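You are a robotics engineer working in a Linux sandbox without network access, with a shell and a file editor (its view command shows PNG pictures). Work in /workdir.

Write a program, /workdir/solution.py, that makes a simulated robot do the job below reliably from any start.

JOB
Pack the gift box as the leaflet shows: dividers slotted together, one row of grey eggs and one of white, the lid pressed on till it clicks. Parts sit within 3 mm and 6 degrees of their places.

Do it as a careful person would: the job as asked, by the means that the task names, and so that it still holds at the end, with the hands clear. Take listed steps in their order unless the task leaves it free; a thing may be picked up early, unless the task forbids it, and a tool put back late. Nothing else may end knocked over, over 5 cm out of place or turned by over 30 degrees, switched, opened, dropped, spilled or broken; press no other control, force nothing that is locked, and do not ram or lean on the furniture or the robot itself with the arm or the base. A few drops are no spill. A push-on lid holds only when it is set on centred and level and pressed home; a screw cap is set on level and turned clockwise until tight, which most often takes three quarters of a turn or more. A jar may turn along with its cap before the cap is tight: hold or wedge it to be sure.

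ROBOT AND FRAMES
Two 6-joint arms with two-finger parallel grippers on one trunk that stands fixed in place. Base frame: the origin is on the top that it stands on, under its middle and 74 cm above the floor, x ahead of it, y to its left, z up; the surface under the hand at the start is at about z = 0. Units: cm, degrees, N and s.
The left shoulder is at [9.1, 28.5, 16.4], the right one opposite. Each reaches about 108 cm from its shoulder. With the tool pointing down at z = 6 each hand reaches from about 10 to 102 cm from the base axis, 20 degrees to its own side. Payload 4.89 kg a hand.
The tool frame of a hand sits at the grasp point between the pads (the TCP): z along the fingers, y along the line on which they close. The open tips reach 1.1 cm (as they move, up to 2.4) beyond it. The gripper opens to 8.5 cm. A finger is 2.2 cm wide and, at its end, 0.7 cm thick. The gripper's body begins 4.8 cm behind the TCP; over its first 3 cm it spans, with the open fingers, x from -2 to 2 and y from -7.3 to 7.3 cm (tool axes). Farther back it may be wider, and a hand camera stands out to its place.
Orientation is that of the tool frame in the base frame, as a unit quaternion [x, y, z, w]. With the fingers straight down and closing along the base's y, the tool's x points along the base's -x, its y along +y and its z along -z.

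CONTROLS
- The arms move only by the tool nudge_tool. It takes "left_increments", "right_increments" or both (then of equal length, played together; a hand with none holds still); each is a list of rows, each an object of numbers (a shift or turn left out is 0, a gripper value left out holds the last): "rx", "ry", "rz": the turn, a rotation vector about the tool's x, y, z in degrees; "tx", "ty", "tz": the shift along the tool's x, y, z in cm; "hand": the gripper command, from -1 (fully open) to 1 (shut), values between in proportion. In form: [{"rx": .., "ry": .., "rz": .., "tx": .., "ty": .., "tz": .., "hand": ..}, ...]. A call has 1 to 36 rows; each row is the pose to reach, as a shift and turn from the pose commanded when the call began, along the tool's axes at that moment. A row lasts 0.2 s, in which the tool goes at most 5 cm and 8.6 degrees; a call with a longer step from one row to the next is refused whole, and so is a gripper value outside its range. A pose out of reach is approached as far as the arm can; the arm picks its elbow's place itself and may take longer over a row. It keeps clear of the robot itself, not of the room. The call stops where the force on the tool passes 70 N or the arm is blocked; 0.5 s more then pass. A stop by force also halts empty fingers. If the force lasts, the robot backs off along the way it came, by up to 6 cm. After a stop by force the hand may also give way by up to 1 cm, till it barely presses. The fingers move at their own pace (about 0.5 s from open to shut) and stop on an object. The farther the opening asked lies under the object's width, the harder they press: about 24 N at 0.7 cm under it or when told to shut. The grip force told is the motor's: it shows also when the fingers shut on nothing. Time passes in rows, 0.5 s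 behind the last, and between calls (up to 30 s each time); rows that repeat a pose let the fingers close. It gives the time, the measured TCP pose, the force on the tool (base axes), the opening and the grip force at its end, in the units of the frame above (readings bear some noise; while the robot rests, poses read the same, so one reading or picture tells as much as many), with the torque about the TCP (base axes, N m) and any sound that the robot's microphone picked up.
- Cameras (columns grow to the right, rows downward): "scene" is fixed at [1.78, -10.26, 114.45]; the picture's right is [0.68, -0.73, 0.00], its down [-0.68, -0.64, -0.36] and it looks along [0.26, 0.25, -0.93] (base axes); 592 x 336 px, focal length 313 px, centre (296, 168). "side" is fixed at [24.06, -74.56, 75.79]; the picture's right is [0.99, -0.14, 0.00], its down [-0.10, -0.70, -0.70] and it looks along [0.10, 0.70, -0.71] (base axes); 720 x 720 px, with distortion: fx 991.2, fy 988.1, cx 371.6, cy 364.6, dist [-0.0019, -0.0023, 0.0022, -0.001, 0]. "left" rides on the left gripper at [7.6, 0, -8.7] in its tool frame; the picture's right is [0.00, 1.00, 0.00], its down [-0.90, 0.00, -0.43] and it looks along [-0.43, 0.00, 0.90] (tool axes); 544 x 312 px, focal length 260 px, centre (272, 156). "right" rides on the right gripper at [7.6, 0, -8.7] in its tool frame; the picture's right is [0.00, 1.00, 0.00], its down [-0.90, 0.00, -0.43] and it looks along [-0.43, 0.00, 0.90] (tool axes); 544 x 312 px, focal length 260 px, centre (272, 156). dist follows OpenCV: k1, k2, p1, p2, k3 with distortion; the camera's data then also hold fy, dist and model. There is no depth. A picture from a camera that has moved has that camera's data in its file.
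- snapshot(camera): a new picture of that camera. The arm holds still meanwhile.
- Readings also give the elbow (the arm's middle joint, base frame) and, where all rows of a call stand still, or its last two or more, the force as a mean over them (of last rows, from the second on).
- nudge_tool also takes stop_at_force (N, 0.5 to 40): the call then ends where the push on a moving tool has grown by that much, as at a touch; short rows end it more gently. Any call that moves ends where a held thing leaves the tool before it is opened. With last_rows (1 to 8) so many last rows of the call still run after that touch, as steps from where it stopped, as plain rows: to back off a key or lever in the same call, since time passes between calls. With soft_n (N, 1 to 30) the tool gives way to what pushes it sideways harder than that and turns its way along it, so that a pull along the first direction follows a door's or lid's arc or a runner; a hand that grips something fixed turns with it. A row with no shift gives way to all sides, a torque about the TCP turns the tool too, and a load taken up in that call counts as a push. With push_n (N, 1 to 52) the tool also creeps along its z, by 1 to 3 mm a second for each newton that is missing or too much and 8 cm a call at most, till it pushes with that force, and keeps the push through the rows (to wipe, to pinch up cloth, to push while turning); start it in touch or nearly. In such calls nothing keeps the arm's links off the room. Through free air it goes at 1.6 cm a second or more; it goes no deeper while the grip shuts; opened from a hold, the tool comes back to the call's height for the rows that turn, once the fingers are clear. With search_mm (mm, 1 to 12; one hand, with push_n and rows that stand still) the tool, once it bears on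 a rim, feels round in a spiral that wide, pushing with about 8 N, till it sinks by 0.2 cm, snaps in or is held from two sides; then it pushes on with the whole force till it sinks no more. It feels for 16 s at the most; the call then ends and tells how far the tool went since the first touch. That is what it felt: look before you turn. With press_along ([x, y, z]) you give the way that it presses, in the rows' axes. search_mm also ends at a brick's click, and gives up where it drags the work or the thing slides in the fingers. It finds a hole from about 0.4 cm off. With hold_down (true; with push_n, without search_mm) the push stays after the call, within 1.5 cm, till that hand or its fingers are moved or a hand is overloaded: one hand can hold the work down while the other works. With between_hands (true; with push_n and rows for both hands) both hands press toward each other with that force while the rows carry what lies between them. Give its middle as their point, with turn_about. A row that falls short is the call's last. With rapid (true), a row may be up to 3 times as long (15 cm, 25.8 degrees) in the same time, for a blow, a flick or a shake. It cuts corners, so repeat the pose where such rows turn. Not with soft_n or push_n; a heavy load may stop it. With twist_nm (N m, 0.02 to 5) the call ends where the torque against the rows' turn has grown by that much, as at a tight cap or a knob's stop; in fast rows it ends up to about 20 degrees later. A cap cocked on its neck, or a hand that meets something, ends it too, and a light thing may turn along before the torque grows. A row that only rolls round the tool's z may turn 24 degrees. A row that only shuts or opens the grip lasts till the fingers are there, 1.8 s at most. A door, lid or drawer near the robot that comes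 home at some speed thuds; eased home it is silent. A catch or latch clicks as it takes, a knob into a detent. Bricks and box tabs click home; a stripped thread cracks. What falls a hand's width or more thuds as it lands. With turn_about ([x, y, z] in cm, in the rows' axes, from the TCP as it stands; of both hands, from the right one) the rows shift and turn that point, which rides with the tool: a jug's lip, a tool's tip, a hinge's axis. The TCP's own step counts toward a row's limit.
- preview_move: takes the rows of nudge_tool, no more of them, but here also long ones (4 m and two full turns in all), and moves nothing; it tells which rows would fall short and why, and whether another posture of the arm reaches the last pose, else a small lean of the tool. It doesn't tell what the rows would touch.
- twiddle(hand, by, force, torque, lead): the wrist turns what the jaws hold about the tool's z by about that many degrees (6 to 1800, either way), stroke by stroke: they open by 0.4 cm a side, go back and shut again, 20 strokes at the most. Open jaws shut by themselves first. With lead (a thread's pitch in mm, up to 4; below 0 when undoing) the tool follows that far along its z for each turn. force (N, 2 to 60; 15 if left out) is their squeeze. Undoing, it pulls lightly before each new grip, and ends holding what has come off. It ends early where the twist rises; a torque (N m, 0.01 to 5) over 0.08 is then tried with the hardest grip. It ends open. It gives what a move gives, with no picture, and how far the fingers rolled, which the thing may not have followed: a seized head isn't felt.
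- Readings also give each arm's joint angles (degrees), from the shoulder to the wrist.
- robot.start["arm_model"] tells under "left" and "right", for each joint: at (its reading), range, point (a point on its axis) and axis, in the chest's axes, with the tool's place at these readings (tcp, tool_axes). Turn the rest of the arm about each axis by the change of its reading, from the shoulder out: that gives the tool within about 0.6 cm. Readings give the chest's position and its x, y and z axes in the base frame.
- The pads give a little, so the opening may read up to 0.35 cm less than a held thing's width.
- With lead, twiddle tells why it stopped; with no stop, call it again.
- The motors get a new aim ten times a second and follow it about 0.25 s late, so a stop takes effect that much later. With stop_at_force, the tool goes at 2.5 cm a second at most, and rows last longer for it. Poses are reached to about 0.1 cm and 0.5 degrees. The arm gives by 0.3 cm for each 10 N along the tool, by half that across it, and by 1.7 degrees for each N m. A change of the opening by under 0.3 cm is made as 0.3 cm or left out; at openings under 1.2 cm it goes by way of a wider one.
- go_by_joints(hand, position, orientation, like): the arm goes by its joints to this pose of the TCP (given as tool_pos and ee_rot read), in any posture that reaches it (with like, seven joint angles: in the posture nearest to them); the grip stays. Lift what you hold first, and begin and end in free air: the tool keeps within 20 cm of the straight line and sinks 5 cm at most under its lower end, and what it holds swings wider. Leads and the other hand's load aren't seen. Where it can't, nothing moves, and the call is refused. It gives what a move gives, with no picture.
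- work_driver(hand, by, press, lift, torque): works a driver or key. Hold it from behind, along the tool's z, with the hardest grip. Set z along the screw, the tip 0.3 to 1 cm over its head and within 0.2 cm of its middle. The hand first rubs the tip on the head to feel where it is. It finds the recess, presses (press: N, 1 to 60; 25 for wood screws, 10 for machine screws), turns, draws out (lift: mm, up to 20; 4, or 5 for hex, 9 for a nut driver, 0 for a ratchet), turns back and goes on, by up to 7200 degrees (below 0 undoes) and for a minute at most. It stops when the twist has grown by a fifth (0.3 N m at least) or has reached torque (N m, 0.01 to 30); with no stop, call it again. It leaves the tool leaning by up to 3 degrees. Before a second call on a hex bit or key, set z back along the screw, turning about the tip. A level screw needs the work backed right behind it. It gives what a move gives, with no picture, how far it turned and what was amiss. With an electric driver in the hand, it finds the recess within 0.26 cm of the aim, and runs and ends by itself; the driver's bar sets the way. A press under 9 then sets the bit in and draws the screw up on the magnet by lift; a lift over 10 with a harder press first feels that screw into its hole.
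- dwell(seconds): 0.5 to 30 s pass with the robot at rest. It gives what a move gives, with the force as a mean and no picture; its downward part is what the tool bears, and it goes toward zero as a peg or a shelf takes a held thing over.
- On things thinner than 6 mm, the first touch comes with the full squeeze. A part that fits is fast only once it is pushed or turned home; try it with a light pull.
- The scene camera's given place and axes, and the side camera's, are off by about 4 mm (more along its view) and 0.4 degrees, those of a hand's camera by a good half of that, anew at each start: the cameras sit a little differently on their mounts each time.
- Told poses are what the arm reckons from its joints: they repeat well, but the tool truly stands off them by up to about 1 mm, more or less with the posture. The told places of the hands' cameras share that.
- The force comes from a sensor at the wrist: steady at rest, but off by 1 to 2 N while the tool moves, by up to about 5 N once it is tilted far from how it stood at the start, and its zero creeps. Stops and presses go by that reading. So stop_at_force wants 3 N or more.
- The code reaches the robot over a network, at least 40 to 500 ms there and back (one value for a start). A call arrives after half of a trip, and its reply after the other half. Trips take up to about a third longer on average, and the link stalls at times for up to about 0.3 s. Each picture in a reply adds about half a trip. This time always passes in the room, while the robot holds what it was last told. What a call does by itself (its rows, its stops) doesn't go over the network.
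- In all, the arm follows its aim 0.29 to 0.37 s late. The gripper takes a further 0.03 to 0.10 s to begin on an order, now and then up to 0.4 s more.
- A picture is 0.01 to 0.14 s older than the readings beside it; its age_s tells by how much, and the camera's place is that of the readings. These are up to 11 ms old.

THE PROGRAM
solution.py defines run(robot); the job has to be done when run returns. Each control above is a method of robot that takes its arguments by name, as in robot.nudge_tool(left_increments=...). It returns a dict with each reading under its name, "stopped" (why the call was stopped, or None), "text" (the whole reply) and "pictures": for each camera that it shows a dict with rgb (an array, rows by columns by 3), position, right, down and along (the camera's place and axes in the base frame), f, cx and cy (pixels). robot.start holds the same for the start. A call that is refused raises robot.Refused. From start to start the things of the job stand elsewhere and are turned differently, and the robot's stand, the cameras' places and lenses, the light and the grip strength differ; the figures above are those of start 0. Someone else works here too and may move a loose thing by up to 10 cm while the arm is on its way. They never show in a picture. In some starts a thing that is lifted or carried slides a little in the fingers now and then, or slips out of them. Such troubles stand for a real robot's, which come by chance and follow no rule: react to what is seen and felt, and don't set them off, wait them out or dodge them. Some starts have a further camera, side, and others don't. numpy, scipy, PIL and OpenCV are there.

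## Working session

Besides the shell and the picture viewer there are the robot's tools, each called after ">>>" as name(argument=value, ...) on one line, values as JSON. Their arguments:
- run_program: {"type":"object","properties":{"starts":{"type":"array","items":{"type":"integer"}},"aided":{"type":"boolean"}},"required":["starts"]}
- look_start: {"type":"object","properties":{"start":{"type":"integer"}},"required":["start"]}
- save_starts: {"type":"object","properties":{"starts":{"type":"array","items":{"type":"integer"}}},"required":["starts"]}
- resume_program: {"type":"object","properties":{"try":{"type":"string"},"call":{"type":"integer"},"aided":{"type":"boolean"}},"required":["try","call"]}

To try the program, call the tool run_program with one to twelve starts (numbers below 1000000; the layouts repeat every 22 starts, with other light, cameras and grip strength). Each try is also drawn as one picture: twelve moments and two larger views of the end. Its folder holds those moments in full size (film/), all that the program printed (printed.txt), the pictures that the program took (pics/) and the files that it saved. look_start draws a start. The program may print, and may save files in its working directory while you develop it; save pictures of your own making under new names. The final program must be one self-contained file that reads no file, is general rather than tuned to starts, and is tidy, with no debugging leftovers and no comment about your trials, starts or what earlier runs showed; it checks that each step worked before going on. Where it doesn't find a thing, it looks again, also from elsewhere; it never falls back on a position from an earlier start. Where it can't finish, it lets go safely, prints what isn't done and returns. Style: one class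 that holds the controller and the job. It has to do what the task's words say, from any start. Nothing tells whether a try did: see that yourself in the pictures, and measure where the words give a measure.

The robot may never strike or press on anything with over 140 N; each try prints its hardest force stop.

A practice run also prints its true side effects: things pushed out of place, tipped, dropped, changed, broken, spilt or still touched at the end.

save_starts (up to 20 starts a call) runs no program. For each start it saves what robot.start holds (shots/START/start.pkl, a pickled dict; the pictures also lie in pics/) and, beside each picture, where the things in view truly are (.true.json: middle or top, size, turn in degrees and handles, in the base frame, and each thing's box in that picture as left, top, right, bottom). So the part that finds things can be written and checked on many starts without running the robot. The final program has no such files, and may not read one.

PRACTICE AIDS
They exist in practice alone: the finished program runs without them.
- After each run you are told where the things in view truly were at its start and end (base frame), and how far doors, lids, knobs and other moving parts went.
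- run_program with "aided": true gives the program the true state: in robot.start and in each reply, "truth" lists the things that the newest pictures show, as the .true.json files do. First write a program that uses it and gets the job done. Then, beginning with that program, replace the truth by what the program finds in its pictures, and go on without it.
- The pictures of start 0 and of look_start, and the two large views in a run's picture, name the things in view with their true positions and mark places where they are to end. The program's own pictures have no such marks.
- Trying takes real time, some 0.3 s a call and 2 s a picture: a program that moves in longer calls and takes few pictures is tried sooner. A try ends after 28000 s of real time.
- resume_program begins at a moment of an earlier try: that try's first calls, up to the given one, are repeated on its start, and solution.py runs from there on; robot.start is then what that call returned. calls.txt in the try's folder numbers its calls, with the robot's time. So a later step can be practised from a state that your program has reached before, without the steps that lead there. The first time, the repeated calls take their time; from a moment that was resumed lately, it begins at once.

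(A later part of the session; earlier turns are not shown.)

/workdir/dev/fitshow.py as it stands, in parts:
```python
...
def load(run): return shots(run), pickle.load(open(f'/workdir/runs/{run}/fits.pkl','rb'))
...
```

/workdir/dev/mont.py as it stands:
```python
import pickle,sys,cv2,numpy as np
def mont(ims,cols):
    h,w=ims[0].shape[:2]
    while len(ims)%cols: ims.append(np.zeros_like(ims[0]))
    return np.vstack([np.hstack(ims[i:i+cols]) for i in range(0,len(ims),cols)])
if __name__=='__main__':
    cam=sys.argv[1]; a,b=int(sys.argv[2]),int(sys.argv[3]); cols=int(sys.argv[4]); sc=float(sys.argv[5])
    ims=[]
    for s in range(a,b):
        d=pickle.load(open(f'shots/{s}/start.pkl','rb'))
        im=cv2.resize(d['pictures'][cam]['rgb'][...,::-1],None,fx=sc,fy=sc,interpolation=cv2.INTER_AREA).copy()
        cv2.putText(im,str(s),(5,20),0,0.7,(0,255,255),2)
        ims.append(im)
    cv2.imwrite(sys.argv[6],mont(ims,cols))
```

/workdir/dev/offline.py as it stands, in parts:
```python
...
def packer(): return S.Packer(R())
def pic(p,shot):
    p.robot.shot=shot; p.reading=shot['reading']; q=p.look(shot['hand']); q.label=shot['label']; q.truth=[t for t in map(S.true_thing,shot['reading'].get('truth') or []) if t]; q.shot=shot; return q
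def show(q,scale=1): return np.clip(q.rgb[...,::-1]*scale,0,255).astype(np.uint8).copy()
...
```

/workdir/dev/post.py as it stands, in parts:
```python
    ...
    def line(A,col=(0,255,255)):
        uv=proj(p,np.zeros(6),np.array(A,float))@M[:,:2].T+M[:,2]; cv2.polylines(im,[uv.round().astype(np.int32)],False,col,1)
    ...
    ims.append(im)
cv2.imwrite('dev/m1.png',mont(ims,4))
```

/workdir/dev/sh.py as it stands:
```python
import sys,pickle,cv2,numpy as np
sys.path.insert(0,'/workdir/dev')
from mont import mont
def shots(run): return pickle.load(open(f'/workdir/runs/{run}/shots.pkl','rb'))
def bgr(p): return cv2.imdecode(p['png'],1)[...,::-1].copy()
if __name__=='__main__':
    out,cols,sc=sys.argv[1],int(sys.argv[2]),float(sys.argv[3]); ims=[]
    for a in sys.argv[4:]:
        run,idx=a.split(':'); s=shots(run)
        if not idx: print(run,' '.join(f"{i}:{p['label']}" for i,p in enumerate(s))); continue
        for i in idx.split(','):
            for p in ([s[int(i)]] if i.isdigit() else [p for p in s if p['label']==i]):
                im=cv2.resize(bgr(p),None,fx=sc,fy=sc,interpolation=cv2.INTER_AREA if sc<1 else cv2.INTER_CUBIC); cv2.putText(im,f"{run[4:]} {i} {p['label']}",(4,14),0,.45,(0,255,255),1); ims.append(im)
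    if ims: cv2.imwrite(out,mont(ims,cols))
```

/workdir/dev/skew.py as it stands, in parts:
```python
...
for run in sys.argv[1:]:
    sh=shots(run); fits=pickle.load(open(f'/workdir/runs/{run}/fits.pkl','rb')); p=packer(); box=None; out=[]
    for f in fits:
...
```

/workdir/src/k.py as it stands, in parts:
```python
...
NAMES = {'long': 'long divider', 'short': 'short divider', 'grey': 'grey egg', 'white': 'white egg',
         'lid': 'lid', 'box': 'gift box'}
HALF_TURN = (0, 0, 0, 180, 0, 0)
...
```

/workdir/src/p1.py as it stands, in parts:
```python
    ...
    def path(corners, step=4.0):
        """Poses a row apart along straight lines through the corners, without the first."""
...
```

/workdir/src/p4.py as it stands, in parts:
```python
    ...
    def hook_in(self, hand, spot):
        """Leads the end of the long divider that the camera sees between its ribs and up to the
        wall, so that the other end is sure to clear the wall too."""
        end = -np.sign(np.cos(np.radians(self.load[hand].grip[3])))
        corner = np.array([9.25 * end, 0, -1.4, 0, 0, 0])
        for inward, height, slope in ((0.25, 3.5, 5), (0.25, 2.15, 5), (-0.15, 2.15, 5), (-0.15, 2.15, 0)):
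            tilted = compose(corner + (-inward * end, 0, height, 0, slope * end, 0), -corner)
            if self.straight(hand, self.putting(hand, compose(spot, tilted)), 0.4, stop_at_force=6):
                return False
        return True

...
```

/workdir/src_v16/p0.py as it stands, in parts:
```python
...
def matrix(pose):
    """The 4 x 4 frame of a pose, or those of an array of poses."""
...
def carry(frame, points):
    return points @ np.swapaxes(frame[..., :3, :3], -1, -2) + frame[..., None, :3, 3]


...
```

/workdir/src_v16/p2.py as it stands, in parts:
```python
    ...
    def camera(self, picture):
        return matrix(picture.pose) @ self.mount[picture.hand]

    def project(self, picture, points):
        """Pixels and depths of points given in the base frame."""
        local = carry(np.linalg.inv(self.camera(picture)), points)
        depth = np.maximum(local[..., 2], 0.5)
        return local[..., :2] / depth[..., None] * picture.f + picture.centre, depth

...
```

```bash
cd /workdir; OMP_NUM_THREADS=1 python3 - <<'EOF'
import sys; sys.path.insert(0,'dev')
from offline import *
sh=shots('029_start111'); ims=[]
for i in (22,23,24,25,40,41):
    s=sh[i]; im=cv2.imdecode(s['png'],1)[...,::-1].copy(); im=cv2.resize(im,None,fx=1.4,fy=1.4,interpolation=cv2.INTER_CUBIC)
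    cv2.putText(im,f'p{i} {s["hand"]}',(3,14),0,.5,(0,255,0),1); ims.append(im)
    print(i,s['hand'],s['reading']['right_force'],[(t['name'],t['centre'],t['yaw'],t['tilt']) for t in s['reading']['truth'] if t['name'] in('gift box','long divider')])
cv2.imwrite('dev/m1.png',mont(ims,2))
EOF
grep -h -E "lower False|hook_in" runs/0[12]*/log.txt | wc -l; grep -E "lower False" runs/0[12]*/log.txt | cut -c1-130; echo; awk '$1>200 && $1<290' runs/024_start66/log.txt | grep -v "^        " | grep -v locate | cut -c1-150 | head -24
```

```text
22 left [0.4, -0.3, -0.2] [('gift box', [28.3, -1.4, 1.7], 2.0, 0), ('long divider', [28.4, -1.3, 5.5], -178.0, 0)]
23 right [0.4, -0.3, -0.2] [('gift box', [28.3, -1.4, 1.7], 2.0, 0), ('long divider', [28.4, -1.3, 5.5], -178.0, 0)]
24 left [0.1, 0.1, -1.6] [('gift box', [28.5, -1.4, 8.1], 2.0, 1), ('long divider', [28.4, -1.4, 9.4], -178.0, 5)]
25 right [0.1, 0.1, -1.6] [('gift box', [28.5, -1.4, 8.1], 2.0, 1), ('long divider', [28.4, -1.4, 9.4], -178.0, 5)]
40 left [0.2, -0.3, -1.6] [('gift box', [28.4, -1.4, 8.0], 3.0, 1), ('long divider', [28.4, -1.4, 9.8], -178.0, 6)]
41 right [0.2, -0.3, -1.6] [('gift box', [28.4, -1.4, 8.0], 3.0, 1), ('long divider', [28.4, -1.4, 9.8], -178.0, 6)]
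228
runs/011_start3/log.txt:1115.2 c484 p151 lower False off [0.06 -0.03 1.60 -0.19 0.40 -0.13] cpu 0
runs/011_start3/log.txt:1143.9 c496 p154 lower False off [0.06 -0.07 1.66 -0.06 -0.13 -0.17] cpu 0
runs/014_start12/log.txt: 152.7 c67 p23 lower False off [-0.18 0.06 2.64 -0.12 -2.78 0.06] cpu 0
runs/014_start15/log.txt: 338.1 c138 p45 lower False off [0.01 -0.01 2.74 -0.10 0.04 -0.33] cpu 0
runs/014_start15/log.txt: 352.6 c148 p49 lower False off [-0.02 -0.02 2.66 -0.36 -0.07 -0.02] cpu 0
runs/014_start16/log.txt: 248.3 c107 p36 lower False off [-0.07 0.03 2.93 -0.25 -0.32 0.16] cpu 0
runs/018_start26/log.txt: 352.4 c127 p43 lower False off [0.04 -0.03 1.27 0.11 0.57 -0.25] cpu 0
runs/018_start26/log.txt: 394.9 c151 p51 lower False off [0.02 -0.04 0.98 0.19 0.40 0.14] cpu 0
runs/018_start26/log.txt: 412.4 c164 p55 lower False off [0.15 -0.03 1.67 -0.04 -0.08 -0.02] cpu 0
runs/019_start39/log.txt: 866.0 c312 p104 lower False off [0.00 -0.02 2.78 0.31 0.00 -0.00] cpu 0
runs/019_start39/log.txt: 879.4 c321 p107 lower False off [-0.02 0.02 2.79 -0.04 0.08 0.01] cpu 0
runs/019_start39/log.txt: 892.9 c330 p110 lower False off [0.04 -0.01 2.80 -0.01 -0.05 0.12] cpu 0
runs/019_start39/log.txt: 904.6 c337 p112 lower False off [0.02 -0.03 2.77 0.15 -0.16 0.11] cpu 0
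runs/019_start39/log.txt: 916.0 c344 p114 lower False off [-0.02 -0.01 2.79 0.19 -0.16 -0.01] cpu 0
runs/019_start39/log.txt: 927.3 c351 p116 lower False off [0.01 0.02 2.79 0.30 -0.04 0.00] cpu 0
runs/019_start39/log.txt:1013.5 c385 p126 lower False off [-0.02 0.02 2.55 0.11 0.13 -0.10] cpu 0
runs/019_start39/log.txt:1027.2 c394 p129 lower False off [0.01 0.00 2.53 0.08 0.12 0.02] cpu 0
runs/019_start39/log.txt:1038.8 c401 p131 lower False off [-0.06 0.05 2.52 0.05 0.12 -0.11] cpu 0
runs/019_start39/log.txt:1050.5 c408 p133 lower False off [-0.00 -0.00 2.36 0.08 0.11 -0.12] cpu 0
runs/019_start39/log.txt:1064.2 c417 p136 lower False off [-0.03 -0.06 2.41 0.00 0.12 -0.11] cpu 0
runs/019_start39/log.txt:1075.9 c424 p138 lower False off [0.03 0.01 2.46 0.21 -0.13 0.09] cpu 0
runs/020_start39/log.txt: 379.7 c143 p49 lower False off [0.01 -0.02 2.61 0.24 0.02 0.20] cpu 0
runs/021_start48/log.txt:1098.2 c406 p139 lower False off [-0.01 -0.06 2.93 -0.26 -0.02 0.30] cpu 0
runs/021_start48/log.txt:1111.7 c416 p143 lower False off [-0.01 0.02 1.32 -0.23 -0.15 0.16] cpu 0
runs/021_start48/log.txt:1125.1 c426 p147 lower False off [-0.06 -0.07 1.32 0.09 -0.01 -0.21] cpu 0
runs/021_start48/log.txt:1137.5 c436 p151 lower False off [-0.06 -0.06 2.80 -0.04 0.17 -0.29] cpu 0
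runs/021_start48/log.txt:1150.1 c446 p155 lower False off [-0.05 -0.00 2.94 -0.05 -0.06 -0.13] cpu 0
runs/021_start48/log.txt:1163.9 c456 p159 lower False off [-0.03 -0.08 1.29 0.23 0.13 -0.07] cpu 0
runs/021_start48/log.txt:1320.9 c522 p181 lower False off [-0.02 -0.02 2.68 0.18 0.21 -0.17] cpu 0
runs/021_start48/log.txt:1345.0 c534 p185 lower False off [-0.06 0.06 2.94 -0.06 -0.25 0.22] cpu 0
runs/021_start48/log.txt:1372.6 c549 p191 lower False off [0.01 0.03 1.29 0.08 0.22 -0.07] cpu 0
runs/021_start48/log.txt:1399.7 c562 p195 lower False off [0.02 0.03 2.80 -0.09 -0.14 0.14] cpu 0
runs/021_start48/log.txt:1426.9 c575 p199 lower False off [-0.07 0.03 2.83 0.22 0.09 0.35] cpu 0
runs/021_start48/log.txt:1455.0 c588 p203 lower False off [0.04 -0.00 1.28 -0.09 -0.16 0.10] cpu 0
runs/021_start48/log.txt:1561.7 c633 p219 lower False off [0.00 -0.06 2.76 0.23 -0.11 -0.19] cpu 0
runs/021_start48/log.txt:1589.2 c646 p223 lower False off [0.01 0.00 1.28 -0.11 0.14 0.37] cpu 0
runs/021_start48/log.txt:1616.3 c659 p227 lower False off [-0.01 0.01 1.26 -0.02 0.29 -0.00] cpu 0
runs/021_start48/log.txt:1642.4 c672 p231 lower False off [0.10 0.03 2.93 0.07 -0.27 0.11] cpu 0
runs/021_start48/log.txt:1668.9 c685 p235 lower False off [-0.03 0.02 2.47 0.46 0.35 -0.12] cpu 0
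runs/021_start48/log.txt:1696.1 c698 p239 lower False off [0.05 0.01 1.30 -0.11 -0.34 0.12] cpu 0
runs/021_start48/log.txt:1795.9 c739 p251 lower False off [0.03 -0.01 2.79 0.25 -0.03 0.18] cpu 0
runs/021_start48/log.txt:1821.3 c752 p255 lower False off [0.01 0.08 2.88 0.13 0.18 -0.04] cpu 0
runs/021_start48/log.txt:1848.8 c765 p259 lower False off [0.05 0.03 1.23 -0.05 0.09 -0.00] cpu 0
runs/021_start48/log.txt:1874.8 c778 p263 lower False off [0.02 0.02 2.66 0.05 0.05 -0.01] cpu 0
runs/021_start48/log.txt:1899.5 c790 p267 lower False off [-0.02 0.00 1.23 0.20 -0.11 0.21] cpu 0
runs/021_start48/log.txt:1920.7 c801 p271 lower False off [0.08 0.05 2.89 0.21 -0.28 -0.07] cpu 0
runs/021_start48/log.txt:2003.3 c838 p283 lower False off [0.04 -0.02 2.92 -0.06 0.13 -0.06] cpu 0
runs/021_start48/log.txt:2031.3 c851 p287 lower False off [-0.03 -0.02 1.31 -0.35 -0.30 0.09] cpu 0
runs/021_start48/log.txt:2057.3 c866 p293 lower False off [0.08 0.02 2.92 0.05 -0.18 0.17] cpu 0
runs/021_start48/log.txt:2078.3 c877 p297 lower False off [0.05 0.02 2.92 -0.08 -0.20 -0.08] cpu 0
runs/021_start48/log.txt:2100.5 c888 p301 lower False off [0.01 0.05 1.28 0.01 0.04 -0.27] cpu 0
runs/021_start48/log.txt:2121.7 c899 p305 lower False off [0.07 0.06 2.84 -0.18 -0.51 0.02] cpu 0
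runs/021_start48/log.txt:2220.4 c939 p317 lower False off [0.01 -0.04 2.75 -0.03 0.13 0.06] cpu 0
runs/021_start48/log.txt:2244.3 c951 p321 lower False off [0.01 0.05 2.97 0.02 -0.07 0.07] cpu 0
runs/021_start48/log.txt:2269.0 c963 p325 lower False off [0.00 -0.02 1.32 -0.10 0.03 0.09] cpu 0
runs/021_start48/log.txt:2295.1 c976 p329 lower False off [0.01 0.03 2.77 -0.10 0.00 0.10] cpu 0
runs/021_start48/log.txt:2321.0 c989 p333 lower False off [0.02 0.02 2.92 0.13 0.13 -0.02] cpu 0
runs/021_start48/log.txt:2348.1 c1002 p337 lower False off [0.06 -0.01 1.31 -0.15 -0.30 0.24] cpu 0
runs/022_start52/log.txt:2143.6 c769 p237 lower False off [0.07 0.05 0.79 0.27 2.54 0.34] cpu 0
runs/022_start52/log.txt:2215.2 c795 p244 lower False off [0.13 0.10 0.87 -0.26 2.93 0.05] cpu 0
runs/022_start52/log.txt:2788.1 c1009 p313 lower False off [0.23 0.03 0.90 -0.09 -0.70 0.26] cpu 0
runs/022_start52/log.txt:3303.4 c1198 p374 lower False off [-0.05 0.09 1.34 0.11 -0.28 0.12] cpu 0
runs/022_start52/log.txt:3630.5 c1320 p415 lower False off [-0.07 0.10 1.30 0.30 -0.07 0.56] cpu 0
runs/022_start53/log.txt: 482.6 c184 p58 lower False off [0.00 -0.11 1.25 -0.35 0.11 -0.26] cpu 0
runs/022_start53/log.txt: 511.4 c197 p62 lower False off [-0.03 -0.11 1.23 -0.03 0.20 -0.20] cpu 0
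runs/022_start53/log.txt: 540.4 c210 p66 lower False off [-0.06 -0.07 1.39 -0.05 0.14 -0.13] cpu 0
runs/022_start53/log.txt: 569.5 c223 p70 lower False off [-0.01 -0.06 1.20 -0.01 -0.17 0.02] cpu 0
runs/022_start53/log.txt: 598.4 c236 p74 lower False off [-0.06 -0.01 1.29 -0.22 0.23 -0.38] cpu 0
runs/022_start53/log.txt: 626.8 c249 p78 lower False off [-0.05 -0.05 1.23 -0.19 0.29 0.22] cpu 0
runs/022_start53/log.txt: 742.9 c291 p90 lower False off [-0.04 0.03 1.33 -0.26 -0.06 0.06] cpu 0
runs/022_start53/log.txt: 771.8 c304 p94 lower False off [-0.06 -0.08 1.23 0.06 -0.09 0.00] cpu 0
runs/022_start53/log.txt: 800.2 c317 p98 lower False off [-0.10 -0.08 1.27 0.29 -0.19 -0.20] cpu 0
runs/022_start53/log.txt: 828.8 c330 p102 lower False off [0.01 -0.02 1.20 0.17 -0.20 0.18] cpu 0
runs/022_start53/log.txt: 856.5 c343 p106 lower False off [-0.08 -0.04 2.64 -0.24 0.39 -0.17] cpu 0
runs/022_start53/log.txt: 884.9 c356 p110 lower False off [-0.06 -0.03 1.17 0.04 -0.07 -0.14] cpu 0
runs/022_start53/log.txt:1001.5 c399 p122 lower False off [0.02 -0.02 1.32 -0.03 -0.12 0.20] cpu 0
runs/022_start53/log.txt:1030.3 c412 p126 lower False off [-0.01 -0.03 1.30 -0.25 -0.07 -0.14] cpu 0
runs/022_start53/log.txt:1059.9 c425 p130 lower False off [-0.03 -0.01 1.22 -0.18 0.04 -0.26] cpu 0
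runs/022_start53/log.txt:1073.3 c435 p134 lower False off [0.02 -0.01 1.20 0.05 0.20 -0.29] cpu 0
runs/022_start53/log.txt:1089.0 c448 p140 lower False off [-0.01 -0.04 1.38 0.25 -0.08 0.01] cpu 0
runs/022_start53/log.txt:1117.6 c461 p144 lower False off [-0.03 0.03 1.23 0.06 -0.00 -0.20] cpu 0
runs/022_start53/log.txt:1241.7 c504 p156 lower False off [0.10 -0.03 1.10 0.14 0.28 -0.08] cpu 0
runs/022_start53/log.txt:1272.2 c517 p160 lower False off [0.02 0.02 1.20 0.17 0.10 0.04] cpu 0
runs/022_start53/log.txt:1302.5 c530 p164 lower False off [-0.02 0.04 1.37 0.03 0.09 0.15] cpu 0
runs/022_start53/log.txt:1331.9 c543 p168 lower False off [0.04 -0.04 2.49 -0.11 0.04 0.02] cpu 0
runs/022_start53/log.txt:1362.3 c556 p172 lower False off [0.01 0.03 1.07 -0.04 -0.10 -0.17] cpu 0
runs/022_start53/log.txt:1392.4 c569 p176 lower False off [-0.03 0.01 1.20 0.23 -0.19 0.06] cpu 0
runs/022_start53/log.txt:1540.0 c623 p192 lower False off [0.00 -0.01 1.33 -0.14 -0.27 0.19] cpu 0
runs/022_start53/log.txt:1564.5 c634 p196 lower False off [-0.01 -0.08 1.34 -0.20 0.12 0.06] cpu 0
runs/022_start53/log.txt:1588.7 c645 p200 lower False off [-0.05 -0.02 1.36 -0.11 0.48 -0.15] cpu 0
runs/022_start53/log.txt:1611.5 c656 p204 lower False off [-0.06 0.03 2.96 0.12 -0.07 -0.13] cpu 0
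runs/022_start53/log.txt:1636.1 c667 p208 lower False off [-0.03 0.01 1.34 0.31 0.22 -0.07] cpu 0
runs/022_start53/log.txt:1659.7 c678 p212 lower False off [-0.01 0.06 1.39 0.01 0.24 0.13] cpu 0
runs/022_start53/log.txt:1770.7 c719 p224 lower False off [0.01 -0.02 1.30 -0.01 0.26 0.03] cpu 0
runs/022_start53/log.txt:1802.0 c732 p228 lower False off [0.02 0.03 1.36 -0.21 -0.07 0.02] cpu 0
runs/022_start53/log.txt:1814.9 c742 p232 lower False off [0.00 -0.08 1.29 0.11 -0.07 -0.04] cpu 0
runs/022_start53/log.txt:1827.8 c752 p236 lower False off [0.02 -0.03 1.30 -0.22 -0.01 0.10] cpu 0
runs/022_start53/log.txt:1840.0 c762 p240 lower False off [-0.03 -0.01 2.75 0.26 0.40 0.47] cpu 0
runs/022_start53/log.txt:1853.1 c772 p244 lower False off [0.06 -0.06 1.13 0.27 -0.01 -0.45] cpu 0
runs/022_start53/log.txt:1971.4 c814 p256 lower False off [0.09 0.00 1.19 0.07 -0.26 -0.46] cpu 0
runs/022_start53/log.txt:2000.7 c827 p260 lower False off [0.02 -0.08 1.29 0.10 -0.35 0.01] cpu 0
runs/022_start53/log.txt:2030.0 c840 p264 lower False off [0.02 -0.05 1.24 0.25 -0.31 -0.03] cpu 0
runs/022_start53/log.txt:2059.5 c853 p268 lower False off [0.06 0.00 1.28 0.13 -0.20 -0.10] cpu 0
runs/022_start53/log.txt:2072.3 c863 p272 lower False off [0.03 -0.05 1.29 0.26 -0.14 -0.13] cpu 0
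runs/022_start53/log.txt:2085.0 c873 p276 lower False off [0.06 0.03 1.28 0.19 -0.20 0.25] cpu 0
runs/022_start53/log.txt:2195.0 c915 p288 lower False off [0.06 -0.04 3.55 0.36 -0.08 -0.08] cpu 0
runs/022_start53/log.txt:2210.6 c931 p296 lower False off [0.09 0.03 3.50 -0.06 -0.31 -0.27] cpu 0
runs/022_start53/log.txt:2227.2 c947 p304 lower False off [0.01 0.02 3.08 -0.09 0.02 0.07] cpu 0
runs/022_start53/log.txt:2243.3 c963 p312 lower False off [0.13 -0.01 3.36 0.14 0.21 -0.27] cpu 0
runs/022_start53/log.txt:2272.1 c976 p316 lower False off [0.01 -0.06 3.52 0.02 0.34 0.05] cpu 0
runs/022_start53/log.txt:2305.6 c995 p324 lower False off [-0.03 -0.05 3.58 0.08 -0.41 0.10] cpu 0
runs/022_start53/log.txt:2464.9 c1055 p344 lower False off [-0.00 -0.03 3.44 -0.10 0.37 -0.19] cpu 0
runs/022_start53/log.txt:2496.4 c1074 p352 lower False off [-0.06 -0.07 3.39 -0.33 0.50 0.18] cpu 0
runs/022_start53/log.txt:2510.6 c1087 p358 lower False off [0.13 -0.03 3.66 -0.15 0.08 0.03] cpu 0
runs/022_start53/log.txt:2527.8 c1103 p366 lower False off [-0.07 -0.10 3.50 0.12 0.24 -0.11] cpu 0
runs/022_start53/log.txt:2544.7 c1119 p374 lower False off [-0.03 -0.05 3.65 0.20 0.23 -0.24] cpu 0
runs/022_start53/log.txt:2559.3 c1132 p380 lower False off [-0.06 -0.03 3.44 -0.08 0.68 -0.21] cpu 0
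runs/022_start53/log.txt:2761.4 c1203 p407 lower False off [0.16 0.03 3.56 -0.12 0.06 -0.14] cpu 0
runs/022_start53/log.txt:2775.2 c1216 p413 lower False off [0.08 -0.02 3.54 0.08 0.15 0.17] cpu 0
runs/022_start53/log.txt:2789.5 c1229 p419 lower False off [0.07 0.02 3.64 0.10 -0.08 0.18] cpu 0
runs/022_start53/log.txt:2803.9 c1242 p425 lower False off [0.07 0.02 3.71 0.05 -0.00 0.01] cpu 0
runs/022_start53/log.txt:2818.7 c1255 p431 lower False off [0.12 0.04 3.78 -0.12 0.17 0.02] cpu 0
runs/022_start53/log.txt:2849.7 c1271 p437 lower False off [0.02 0.03 3.11 0.00 -0.03 -0.03] cpu 0
runs/022_start53/log.txt:3059.5 c1340 p462 lower False off [-0.07 0.02 4.13 0.05 0.21 0.07] cpu 0
runs/022_start53/log.txt:3076.4 c1356 p470 lower False off [0.02 0.05 4.15 -0.22 0.20 -0.12] cpu 0
runs/022_start53/log.txt:3093.8 c1372 p478 lower False off [-0.03 0.05 4.06 -0.14 0.17 -0.01] cpu 0
runs/022_start53/log.txt:3108.4 c1385 p484 lower False off [-0.03 0.03 4.73 0.10 0.31 -0.28] cpu 0
runs/022_start53/log.txt:3125.7 c1398 p490 lower False off [0.01 0.04 4.30 -0.01 -0.19 0.16] cpu 0
runs/022_start53/log.txt:3154.1 c1411 p494 lower False off [-0.27 0.16 6.06 -0.47 -0.26 -0.18] cpu 0
runs/022_start54/log.txt: 516.7 c184 p58 lower False off [0.03 0.02 1.43 -0.22 -0.10 0.04] cpu 0
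runs/022_start54/log.txt: 530.6 c194 p62 lower False off [0.06 0.03 1.42 -0.20 0.07 0.02] cpu 0
runs/022_start54/log.txt: 544.4 c204 p66 lower False off [-0.01 0.02 1.43 -0.07 0.25 -0.05] cpu 0
runs/022_start54/log.txt: 558.3 c214 p70 lower False off [0.00 0.00 1.42 -0.05 -0.17 0.14] cpu 0
runs/022_start54/log.txt: 572.1 c224 p74 lower False off [0.04 -0.01 1.41 -0.06 0.12 0.11] cpu 0
runs/022_start54/log.txt: 586.0 c234 p78 lower False off [0.01 -0.00 1.41 -0.12 0.06 -0.18] cpu 0
runs/022_start54/log.txt: 693.5 c272 p90 lower False off [-0.05 -0.01 1.29 -0.13 -0.09 0.10] cpu 0
runs/022_start54/log.txt: 707.6 c282 p94 lower False off [-0.00 -0.02 1.22 -0.04 -0.19 0.07] cpu 0
runs/022_start54/log.txt: 742.1 c298 p100 lower False off [-0.03 -0.01 1.01 -0.19 -0.03 0.12] cpu 0
runs/022_start54/log.txt: 774.0 c311 p104 lower False off [-0.03 0.00 1.13 0.05 0.26 0.23] cpu 0
runs/022_start54/log.txt: 787.9 c321 p108 lower False off [-0.03 0.02 1.12 0.04 0.21 0.03] cpu 0
runs/022_start54/log.txt: 801.6 c331 p112 lower False off [-0.01 -0.06 1.06 0.18 -0.08 -0.20] cpu 0
runs/022_start54/log.txt: 917.3 c371 p124 lower False off [-0.06 0.03 3.65 0.10 0.44 0.14] cpu 0
runs/022_start54/log.txt: 947.8 c384 p128 lower False off [-0.03 -0.01 3.68 0.11 0.19 -0.13] cpu 0
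runs/022_start54/log.txt: 980.5 c400 p134 lower False off [0.07 0.01 4.73 0.23 -0.31 -0.24] cpu 0
runs/022_start54/log.txt:1016.3 c419 p142 lower False off [-0.10 -0.03 3.52 -0.08 0.56 -0.11] cpu 0
runs/022_start54/log.txt:1034.5 c435 p150 lower False off [-0.11 -0.03 3.43 0.33 0.42 -0.31] cpu 0
runs/022_start54/log.txt:1052.8 c451 p158 lower False off [-0.07 -0.00 3.53 0.21 0.69 -0.02] cpu 0
runs/022_start54/log.txt:1234.3 c517 p178 lower False off [-0.16 0.08 3.64 0.27 0.41 0.21] cpu 0
runs/022_start54/log.txt:1268.2 c536 p186 lower False off [-0.05 0.01 3.45 -0.02 0.63 -0.02] cpu 0
runs/022_start54/log.txt:1302.3 c555 p194 lower False off [-0.06 0.01 3.06 0.02 0.07 -0.04] cpu 0
runs/022_start54/log.txt:1333.3 c571 p200 lower False off [-0.03 0.07 3.62 0.02 0.03 0.10] cpu 0
runs/022_start54/log.txt:1365.8 c587 p206 lower False off [0.05 -0.03 2.47 0.13 -0.07 0.15] cpu 0
runs/022_start54/log.txt:1394.8 c600 p210 lower False off [-0.08 0.02 3.77 0.22 0.53 0.48] cpu 0
runs/022_start54/log.txt:1558.3 c666 p234 lower False off [0.11 -0.06 4.63 0.07 -0.16 -0.13] cpu 0
runs/022_start54/log.txt:1595.4 c679 p238 lower False off [-0.04 -0.09 6.37 0.02 0.08 0.29] cpu 0
runs/022_start54/log.txt:1631.6 c692 p242 lower False off [0.07 -0.01 6.43 -0.11 -0.10 0.02] cpu 0
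runs/022_start54/log.txt:1663.1 c705 p246 lower False off [-0.00 0.01 6.47 0.53 -0.01 -0.10] cpu 0
runs/022_start54/log.txt:1698.6 c718 p250 lower False off [0.01 -0.00 6.44 0.29 -0.06 0.02] cpu 0
runs/022_start54/log.txt:1734.4 c731 p254 lower False off [-0.01 -0.01 6.54 0.09 -0.05 -0.43] cpu 0
runs/022_start54/log.txt:1857.8 c771 p266 lower False off [0.01 0.08 6.12 -0.19 0.21 0.17] cpu 0
runs/022_start54/log.txt:1871.1 c781 p270 lower False off [0.01 -0.05 6.15 0.27 -0.10 0.21] cpu 0
runs/022_start54/log.txt:1884.4 c791 p274 lower False off [0.01 -0.06 6.14 0.23 0.07 0.14] cpu 0
runs/022_start54/log.txt:1897.9 c801 p278 lower False off [0.05 0.02 6.14 0.25 0.02 -0.15] cpu 0
runs/022_start54/log.txt:1911.7 c811 p282 lower False off [0.06 -0.01 6.11 0.14 -0.22 0.11] cpu 0
runs/022_start54/log.txt:1949.0 c824 p286 lower False off [-0.04 0.03 6.14 0.12 0.04 -0.18] cpu 0
runs/022_start54/log.txt:2075.7 c864 p298 lower False off [0.02 -0.01 6.23 -0.04 0.13 0.03] cpu 0
runs/022_start54/log.txt:2090.0 c874 p302 lower False off [-0.02 0.04 6.26 0.16 -0.05 -0.18] cpu 0
runs/022_start54/log.txt:2104.3 c884 p306 lower False off [0.04 -0.07 6.24 -0.13 0.27 0.08] cpu 0
runs/022_start54/log.txt:2118.8 c894 p310 lower False off [-0.01 -0.06 6.16 -0.09 0.02 -0.19] cpu 0
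runs/022_start54/log.txt:2138.7 c910 p318 lower False off [-0.15 -0.03 4.67 -0.07 0.52 -0.17] cpu 0
runs/022_start54/log.txt:2167.3 c923 p324 lower False off [-0.01 0.03 4.65 0.13 -0.16 0.21] cpu 0
runs/022_start54/log.txt:2286.0 c962 p334 lower False off [0.03 -0.02 4.19 -0.10 0.03 0.10] cpu 0
runs/022_start54/log.txt:2298.3 c969 p336 lower False off [-0.02 -0.02 4.44 0.28 0.07 -0.07] cpu 0
runs/022_start54/log.txt:2310.5 c976 p338 lower False off [-0.02 0.01 4.75 0.09 0.30 0.26] cpu 0
runs/022_start54/log.txt:2322.4 c983 p340 lower False off [0.01 -0.04 4.83 -0.24 -0.28 -0.19] cpu 0
runs/022_start54/log.txt:2333.9 c990 p342 lower False off [-0.01 -0.02 5.08 -0.05 0.24 -0.35] cpu 0
runs/022_start54/log.txt:2344.6 c997 p344 lower False off [-0.01 0.08 5.04 -0.05 -0.12 0.41] cpu 0
runs/022_start54/log.txt:2433.4 c1033 p355 lower False off [-0.01 -0.00 5.35 0.01 -0.18 -0.41] cpu 0
runs/022_start54/log.txt:2451.8 c1042 p358 lower False off [-0.02 0.02 7.04 0.01 0.01 0.01] cpu 0
runs/022_start54/log.txt:2469.2 c1051 p361 lower False off [0.02 -0.05 7.08 -0.10 0.31 0.32] cpu 0
runs/022_start54/log.txt:2486.4 c1058 p363 lower False off [0.01 0.05 7.28 0.22 -0.28 0.15] cpu 0
runs/022_start54/log.txt:2504.8 c1065 p365 lower False off [0.02 0.03 7.42 -0.17 -0.56 -0.19] cpu 0
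runs/022_start54/log.txt:2524.6 c1072 p367 lower False off [-0.04 -0.02 7.51 0.07 -0.32 -0.20] cpu 0
runs/022_start54/log.txt:2709.8 c1136 p389 lower False off [0.02 -0.01 6.70 0.09 -0.02 0.06] cpu 0
runs/022_start54/log.txt:2726.4 c1143 p391 lower False off [0.00 -0.01 6.66 -0.08 -0.21 -0.12] cpu 0
runs/022_start54/log.txt:2743.7 c1150 p393 lower False off [-0.02 0.00 6.65 -0.06 0.32 -0.03] cpu 0
runs/022_start54/log.txt:2761.3 c1157 p395 lower False off [0.07 0.09 6.56 -0.18 -0.33 -0.08] cpu 0
runs/022_start54/log.txt:2777.3 c1164 p397 lower False off [-0.02 0.01 6.39 -0.08 0.27 0.02] cpu 0
runs/022_start54/log.txt:2797.3 c1173 p400 lower False off [0.02 0.05 4.18 -0.27 0.18 0.02] cpu 0
runs/022_start54/log.txt:3182.4 c1303 p446 lower False off [-0.08 0.04 4.67 -0.23 0.18 -0.03] cpu 0
runs/022_start54/log.txt:3209.1 c1316 p450 lower False off [0.05 0.04 6.23 -0.40 -0.02 -0.15] cpu 0
runs/022_start54/log.txt:3238.8 c1332 p456 lower False off [-0.14 0.09 4.56 0.05 0.50 0.37] cpu 0
runs/022_start54/log.txt:3266.2 c1345 p460 lower False off [-0.15 0.13 4.76 0.04 0.57 0.11] cpu 0
runs/022_start54/log.txt:3299.5 c1364 p468 lower False off [-0.13 0.06 4.45 0.29 0.60 0.08] cpu 0
runs/022_start54/log.txt:3328.5 c1377 p472 lower False off [-0.01 0.03 3.48 -0.02 0.18 0.01] cpu 0
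runs/022_start54/log.txt:3444.1 c1420 p484 lower False off [0.01 -0.01 6.17 0.07 -0.00 -0.31] cpu 0
runs/022_start54/log.txt:3471.9 c1433 p488 lower False off [-0.08 0.06 4.68 -0.11 0.19 0.56] cpu 0
runs/022_start54/log.txt:3498.6 c1446 p492 lower False off [0.05 -0.01 6.29 0.11 0.21 0.28] cpu 0
runs/022_start54/log.txt:3525.6 c1459 p496 lower False off [-0.03 0.00 6.30 -0.06 0.42 0.04] cpu 0
runs/022_start54/log.txt:3552.5 c1472 p500 lower False off [-0.00 0.03 6.30 0.25 0.17 0.02] cpu 0
runs/022_start54/log.txt:3579.0 c1485 p504 lower False off [0.02 0.02 6.24 -0.25 0.25 -0.15] cpu 0
runs/022_start54/log.txt:3685.6 c1525 p516 lower False off [-0.00 0.02 6.33 -0.20 0.05 -0.12] cpu 0
runs/022_start54/log.txt:3713.4 c1538 p520 lower False off [-0.00 0.01 4.52 0.07 0.01 -0.12] cpu 0
runs/022_start54/log.txt:3740.9 c1551 p524 lower False off [-0.09 0.02 4.62 0.24 -0.27 0.08] cpu 0
runs/022_start54/log.txt:3768.0 c1564 p528 lower False off [0.02 -0.01 6.28 0.11 0.03 0.23] cpu 0
runs/022_start54/log.txt:3795.0 c1577 p532 lower False off [0.04 0.00 6.31 0.02 0.32 0.06] cpu 0
runs/022_start54/log.txt:3822.8 c1590 p536 lower False off [-0.01 -0.03 6.02 0.00 0.15 -0.10] cpu 0
runs/022_start54/log.txt:3918.3 c1629 p548 lower False off [0.02 -0.02 6.14 0.16 -0.09 0.21] cpu 0
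runs/022_start54/log.txt:3930.1 c1639 p552 lower False off [0.01 -0.02 6.04 -0.02 -0.12 0.19] cpu 0
runs/022_start54/log.txt:3942.4 c1649 p556 lower False off [-0.02 -0.02 4.52 -0.13 -0.05 0.19] cpu 0
runs/022_start54/log.txt:3955.7 c1659 p560 lower False off [0.01 -0.01 3.99 0.41 -0.44 0.21] cpu 0
runs/022_start54/log.txt:3968.0 c1669 p564 lower False off [-0.04 0.01 4.52 0.20 0.12 0.15] cpu 0
runs/022_start54/log.txt:3980.2 c1679 p568 lower False off [-0.02 -0.02 4.52 -0.14 -0.05 -0.30] cpu 0
runs/022_start54/log.txt:4100.4 c1719 p578 lower False off [0.06 0.01 5.01 0.17 0.07 0.09] cpu 0
runs/022_start54/log.txt:4119.9 c1726 p580 lower False off [-0.04 0.02 5.18 -0.21 0.01 0.13] cpu 0
runs/022_start54/log.txt:4138.3 c1733 p582 lower False off [0.01 -0.04 5.15 0.38 -0.15 -0.15] cpu 0
runs/022_start54/log.txt:4156.2 c1740 p584 lower False off [0.04 0.02 5.16 0.21 0.01 -0.16] cpu 0
runs/022_start54/log.txt:4175.4 c1747 p586 lower False off [0.02 -0.03 5.89 -0.14 -0.15 0.30] cpu 0
runs/022_start54/log.txt:4199.5 c1754 p588 lower False off [-0.00 0.11 5.98 -0.28 0.07 -0.37] cpu 0
runs/023_start54/log.txt:1753.2 c678 p205 lower False off [-0.19 -0.12 1.06 0.28 0.10 -0.54] cpu 0
runs/023_start54/log.txt:1816.8 c704 p212 lower False off [-0.06 -0.17 0.76 0.16 -0.32 -0.36] cpu 0
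runs/024_start57/log.txt: 655.2 c229 p76 lower False off [-0.01 -0.02 0.93 0.12 -0.01 0.07] cpu 0
runs/024_start66/log.txt: 261.3 c93 p31 lower False off [0.13 0.07 1.09 -0.21 -0.30 0.36] cpu 0
runs/028_start111/log.txt: 402.5 c141 p47 lower False off [-0.04 0.01 2.69 -0.27 0.39 -0.24] cpu 0
runs/028_start111/log.txt: 421.8 c154 p53 lower False off [0.05 0.03 2.62 -0.06 -0.09 0.19] cpu 0
runs/029_start111/log.txt: 197.3 c66 p23 lower False off [-0.18 -0.01 1.61 0.08 -0.29 -0.14] cpu 0
runs/029_start111/log.txt: 316.3 c114 p39 lower False off [-0.08 0.03 1.72 -0.20 -0.54 -0.18] cpu 0

 200.8 c70 p25 take_stock 
 200.8 c70 p25 choose long right grip [1.9 -0.0 2.4 180.0 0.0 0.0] play 2.0 cost -8.3 direct True cpu 1
 200.8 c70 p25 choose long right grip [1.9 -0.0 2.4 180.0 0.0 0.0] play 2.0 cost -8.3 direct True cpu 1
 223.6 c74 p26     fill/approach long n1 OK 0.72 [48.9 -24.9 2.5 93.4 -0.0 -0.0] err [0.08 0.08 0.06 0.42] tilt 0
 227.4 c76 p27     fill/grasp long n1 OK 0.60 [49.0 -24.9 2.5 92.9 -0.0 -0.0] err [0.08 0.04 0.06 -0.11] tilt 0
 233.4 c79 p27 grasp opening 0.27 [1.92 -0.00 -2.37 180.00 -0.02 0.00] cpu 0
 235.8 c80 p27 lift opening 0.27 cpu 0
 247.7 c85 p29     align/measure box n1 OK 0.99 [30.4 0.2 0.0 103.0 0.0 0.0] err [0.06 -0.04 0.00 -0.05] tilt 0
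 247.7 c85 p29     align/measure box n1 OK 0.99 [30.4 0.1 0.0 103.0 0.0 0.0] err [-0.01 0.01 0.00 -0.04] tilt 0
 247.7 c85 p29     align/measure long n2 OK 0.79 [30.2 0.1 9.7 102.6 0.1 2.8] err [-0.06 0.12 -0.06 -0.43] tilt 1
 251.4 c88 p31     align/measure box n1 OK 0.97 [30.4 0.2 0.0 103.0 0.0 0.0] err [0.05 -0.04 0.00 -0.04] tilt 0
 251.4 c88 p31     align/measure box n1 OK 0.87 [30.4 0.1 0.0 103.1 0.0 0.0] err [-0.01 0.01 0.00 0.09] tilt 0
 251.4 c88 p31     align/measure long n2 OK 0.75 [30.4 0.1 5.4 102.7 -0.1 0.4] err [-0.03 0.13 -0.16 -0.26] tilt 2
 261.3 c93 p31     stop ['lower'] right {'stop_at_force': 6} [29.87 2.21 5.47 -77.08 0.26 2.72]  
 261.3 c93 p31 lower False off [0.13 0.07 1.09 -0.21 -0.30 0.36] cpu 0
 266.2 c98 p33     align/measure box n1 NO 0.28 [30.4 0.3 0.0 103.0 0.0 0.0] err [0.25 0.06 -6.90 0.02] tilt 0
 266.2 c98 p33     align/measure box n1 OK 0.50 [28.9 4.4 0.0 -167.1 0.0 0.0] err [4.51 0.59 -6.90 89.91] tilt 0
 266.2 c98 p33     align/measure box n1 NO 0.06 [29.0 4.4 0.0 -167.2 0.0 0.0] err [4.51 0.47 -6.90 89.82] tilt 0
 266.2 c98 p33     align/measure long n2 OK 0.63 [30.5 0.0 10.1 102.7 5.1 0.1] err [-0.09 0.05 0.01 -0.33] tilt 6
 275.3 c102 p35     align/measure box n1 OK 0.99 [28.6 4.6 0.0 -167.5 0.0 0.0] err [-0.01 0.02 0.00 0.52] tilt 0
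 275.3 c102 p35     align/measure box n1 OK 0.99 [28.7 4.6 0.0 -167.3 0.0 0.0] err [-0.09 0.02 0.00 0.74] tilt 0
 275.3 c102 p35     align/measure long n2 OK 0.90 [28.8 4.4 9.8 -167.3 0.3 -0.9] err [0.02 0.08 -0.03 -0.27] tilt 3
 279.2 c105 p37     align/measure box n1 OK 1.00 [28.7 4.6 0.0 -167.4 0.0 0.0] err [-0.07 -0.00 0.00 0.62] tilt 0
 279.2 c105 p37     align/measure box n1 OK 0.88 [28.7 4.6 0.0 -167.2 0.0 0.0] err [-0.09 0.03 0.00 0.83] tilt 0
```

View /workdir/dev/m1.png

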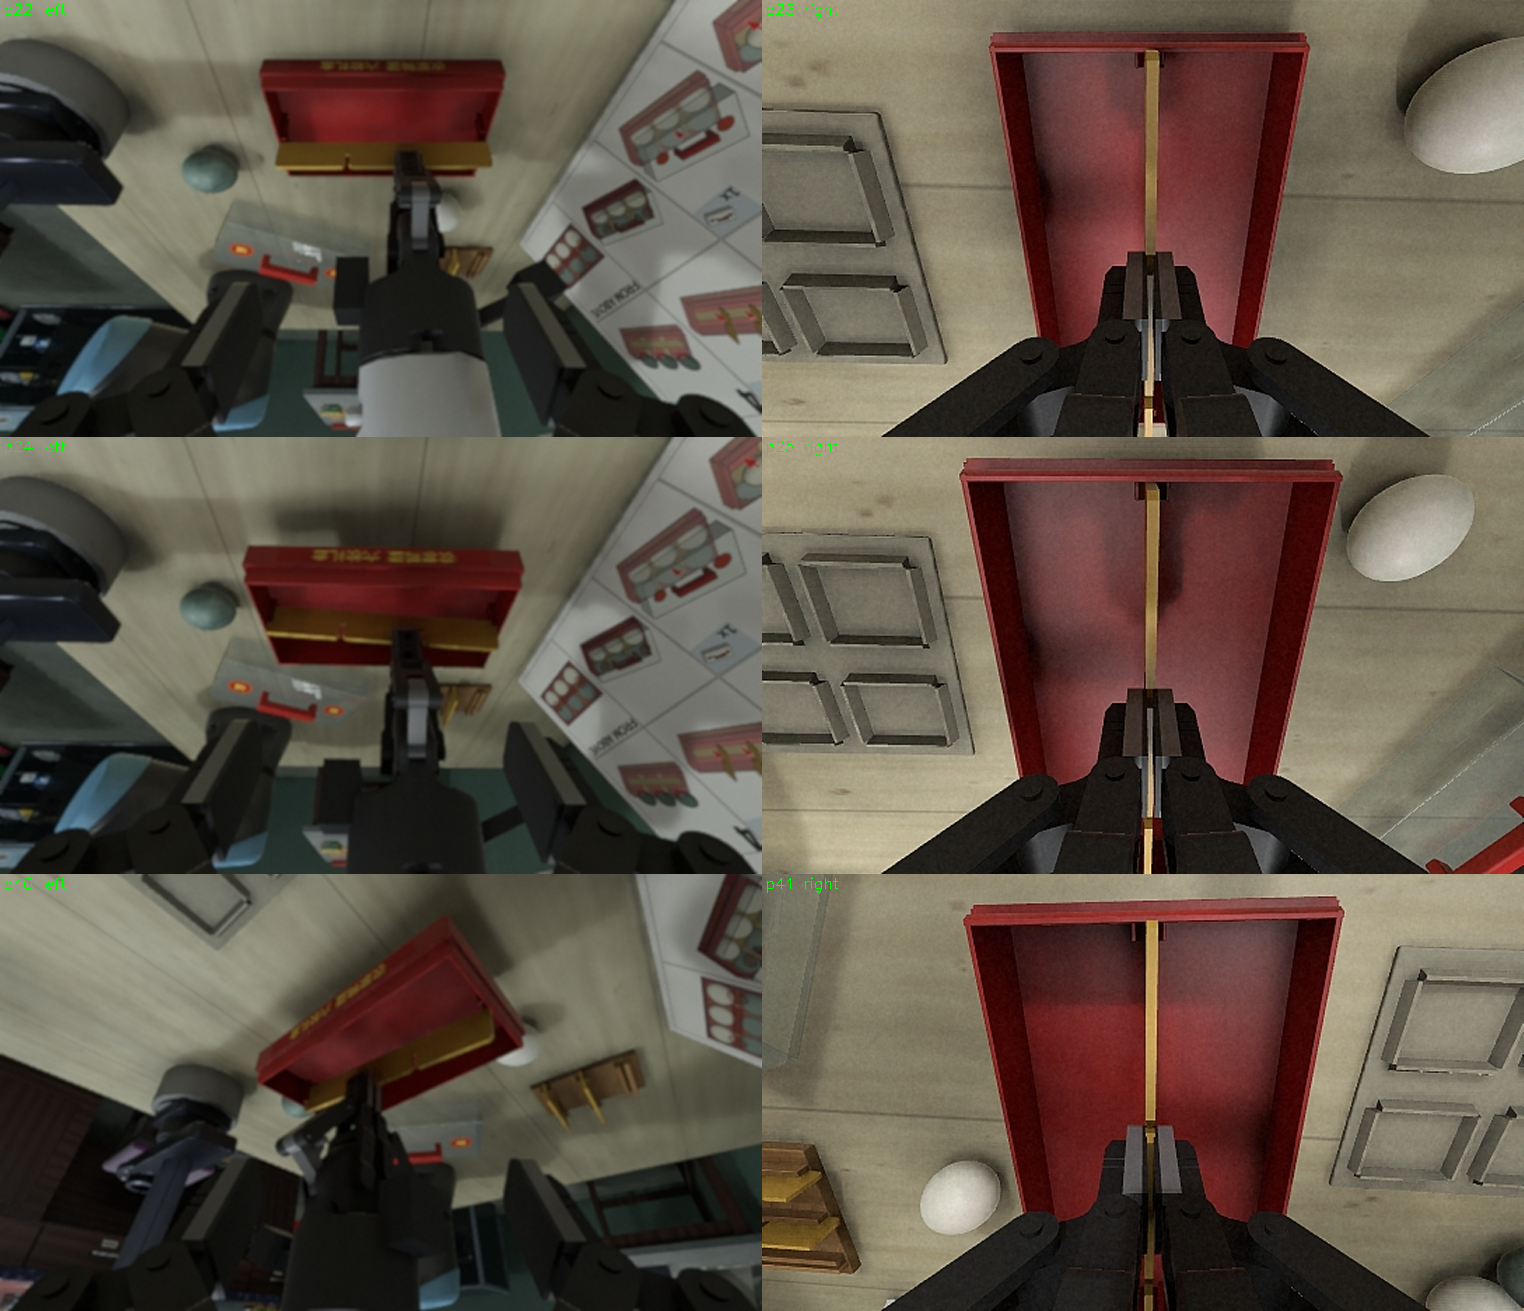

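```bash
cd /workdir; OMP_NUM_THREADS=1 python3 - <<'EOF'
import sys; sys.path.insert(0,'dev')
from offline import *
run='029_start111'; sh=shots(run); fits=pickle.load(open(f'runs/{run}/fits.pkl','rb')); p=packer(); ims=[]
f=[f for f in fits if f['kind']=='box' and f['pics']==[23]][0]; p.mount=f['mount']; B=S.matrix(f['pose'])
def wall(i,x,k=50):
    q=pic(p,sh[i]); y,z=np.meshgrid(np.arange(-1.6,1.6,1/k),np.arange(3.8,-0.2,-1/k))
    px=p.project(q,S.carry(B,np.dstack([np.full(y.shape,x),y,z])))[0].astype('f4')
    im=cv2.remap(show(q,1.8),px,None,cv2.INTER_CUBIC)
    for h in range(4): cv2.line(im,(0,int((3.8-h)*k)),(12,int((3.8-h)*k)),(0,255,0))
    for w in (-.5,0,.5): cv2.line(im,(int((1.6+w)*k),0),(int((1.6+w)*k),10),(0,255,0))
    cv2.putText(im,f'p{i}',(20,196),0,.4,(0,255,0)); return im
for i in range(7,18):
    q=pic(p,sh[i])
    if sh[i]['hand']!='right': continue
    c=(np.linalg.inv(B)@p.camera(q))[:3,3]
    if abs(c[0])<25 and np.linalg.norm(c)<36:
        x=-9.2*np.sign(c[0]); print(i,sh[i]['label'],c); ims.append(wall(i,x))
q=pic(p,sh[23]); print((np.linalg.inv(B)@p.camera(q))[:3,3])
for i in (21,23):
    im=cv2.imdecode(sh[i]['png'],1)[...,::-1]; u=p.project(pic(p,sh[i]),S.carry(B,np.array([[-9.1,0,2.5]])))[0][0].astype(int)
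    ims.append(cv2.resize(np.clip(im[max(u[1]-20,0):u[1]+30,u[0]-20:u[0]+20]*1.6,0,255).astype('u1'),(160,200),interpolation=cv2.INTER_CUBIC))
cv2.imwrite('dev/m1.png',cv2.resize(mont(ims,6),None,fx=1.5,fy=1.5))
EOF
for r in 018_start26 024_start57 028_start111; do grep -B3 "lower False" runs/$r/log.txt | grep -E "measure (long|short|lid|grey|white)|lower False" | cut -c1-120; done; grep -c "lower True" /dev/null; grep -h -B2 "lower True" runs/0[12]*/log.txt | grep -c "measure long"
```

```text
11 survey/calibrate [-0.26 -0.51 23.7 ]
12 survey/calibrate [ 0.3   0.57 23.8 ]
13 survey/calibrate [ 0.92 -0.34 31.75]
14 survey/calibrate [-0.67  0.53 31.78]
[-9.52 -0.37 16.47]
 343.0 c122 p43     align/measure long n2 OK 0.73 [32.8 -3.9 5.3 92.2 -0.1 1.4] err [-0.20 0.17 -0.31 -0.77] tilt 1
 352.4 c127 p43 lower False off [0.04 -0.03 1.27 0.11 0.57 -0.25] cpu 0
 385.6 c146 p51     align/measure long n2 OK 0.68 [33.2 -4.0 5.5 91.8 -0.1 -0.8] err [-0.19 0.10 -0.31 -1.18] tilt 4
 394.9 c151 p51 lower False off [0.02 -0.04 0.98 0.19 0.40 0.14] cpu 0
 403.5 c159 p55     align/measure long n2 OK 0.68 [33.2 -3.8 5.5 91.7 0.1 -1.3] err [-0.23 0.19 -0.36 -1.28] tilt 5
 412.4 c164 p55 lower False off [0.15 -0.03 1.67 -0.04 -0.08 -0.02] cpu 0
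 649.8 c227 p76     align/measure short n2 OK 0.86 [27.4 2.0 5.4 2.4 0.9 0.6] err [0.03 0.04 -0.09 0.40] tilt 1
 655.2 c229 p76 lower False off [-0.01 -0.02 0.93 0.12 -0.01 0.07] cpu 0
 397.0 c139 p47     align/measure short n2 OK 0.62 [25.2 -1.5 5.5 -87.5 1.1 -0.3] err [0.14 -0.11 -0.19 0.50] tilt 1
 402.5 c141 p47 lower False off [-0.04 0.01 2.69 -0.27 0.39 -0.24] cpu 0
 416.4 c152 p53     align/measure short n2 OK 0.59 [25.2 -1.4 5.5 -88.8 -0.1 -0.3] err [0.12 -0.08 -0.18 0.21] tilt 2
 421.8 c154 p53 lower False off [0.05 0.03 2.62 -0.06 -0.09 0.19] cpu 0
0
4
```

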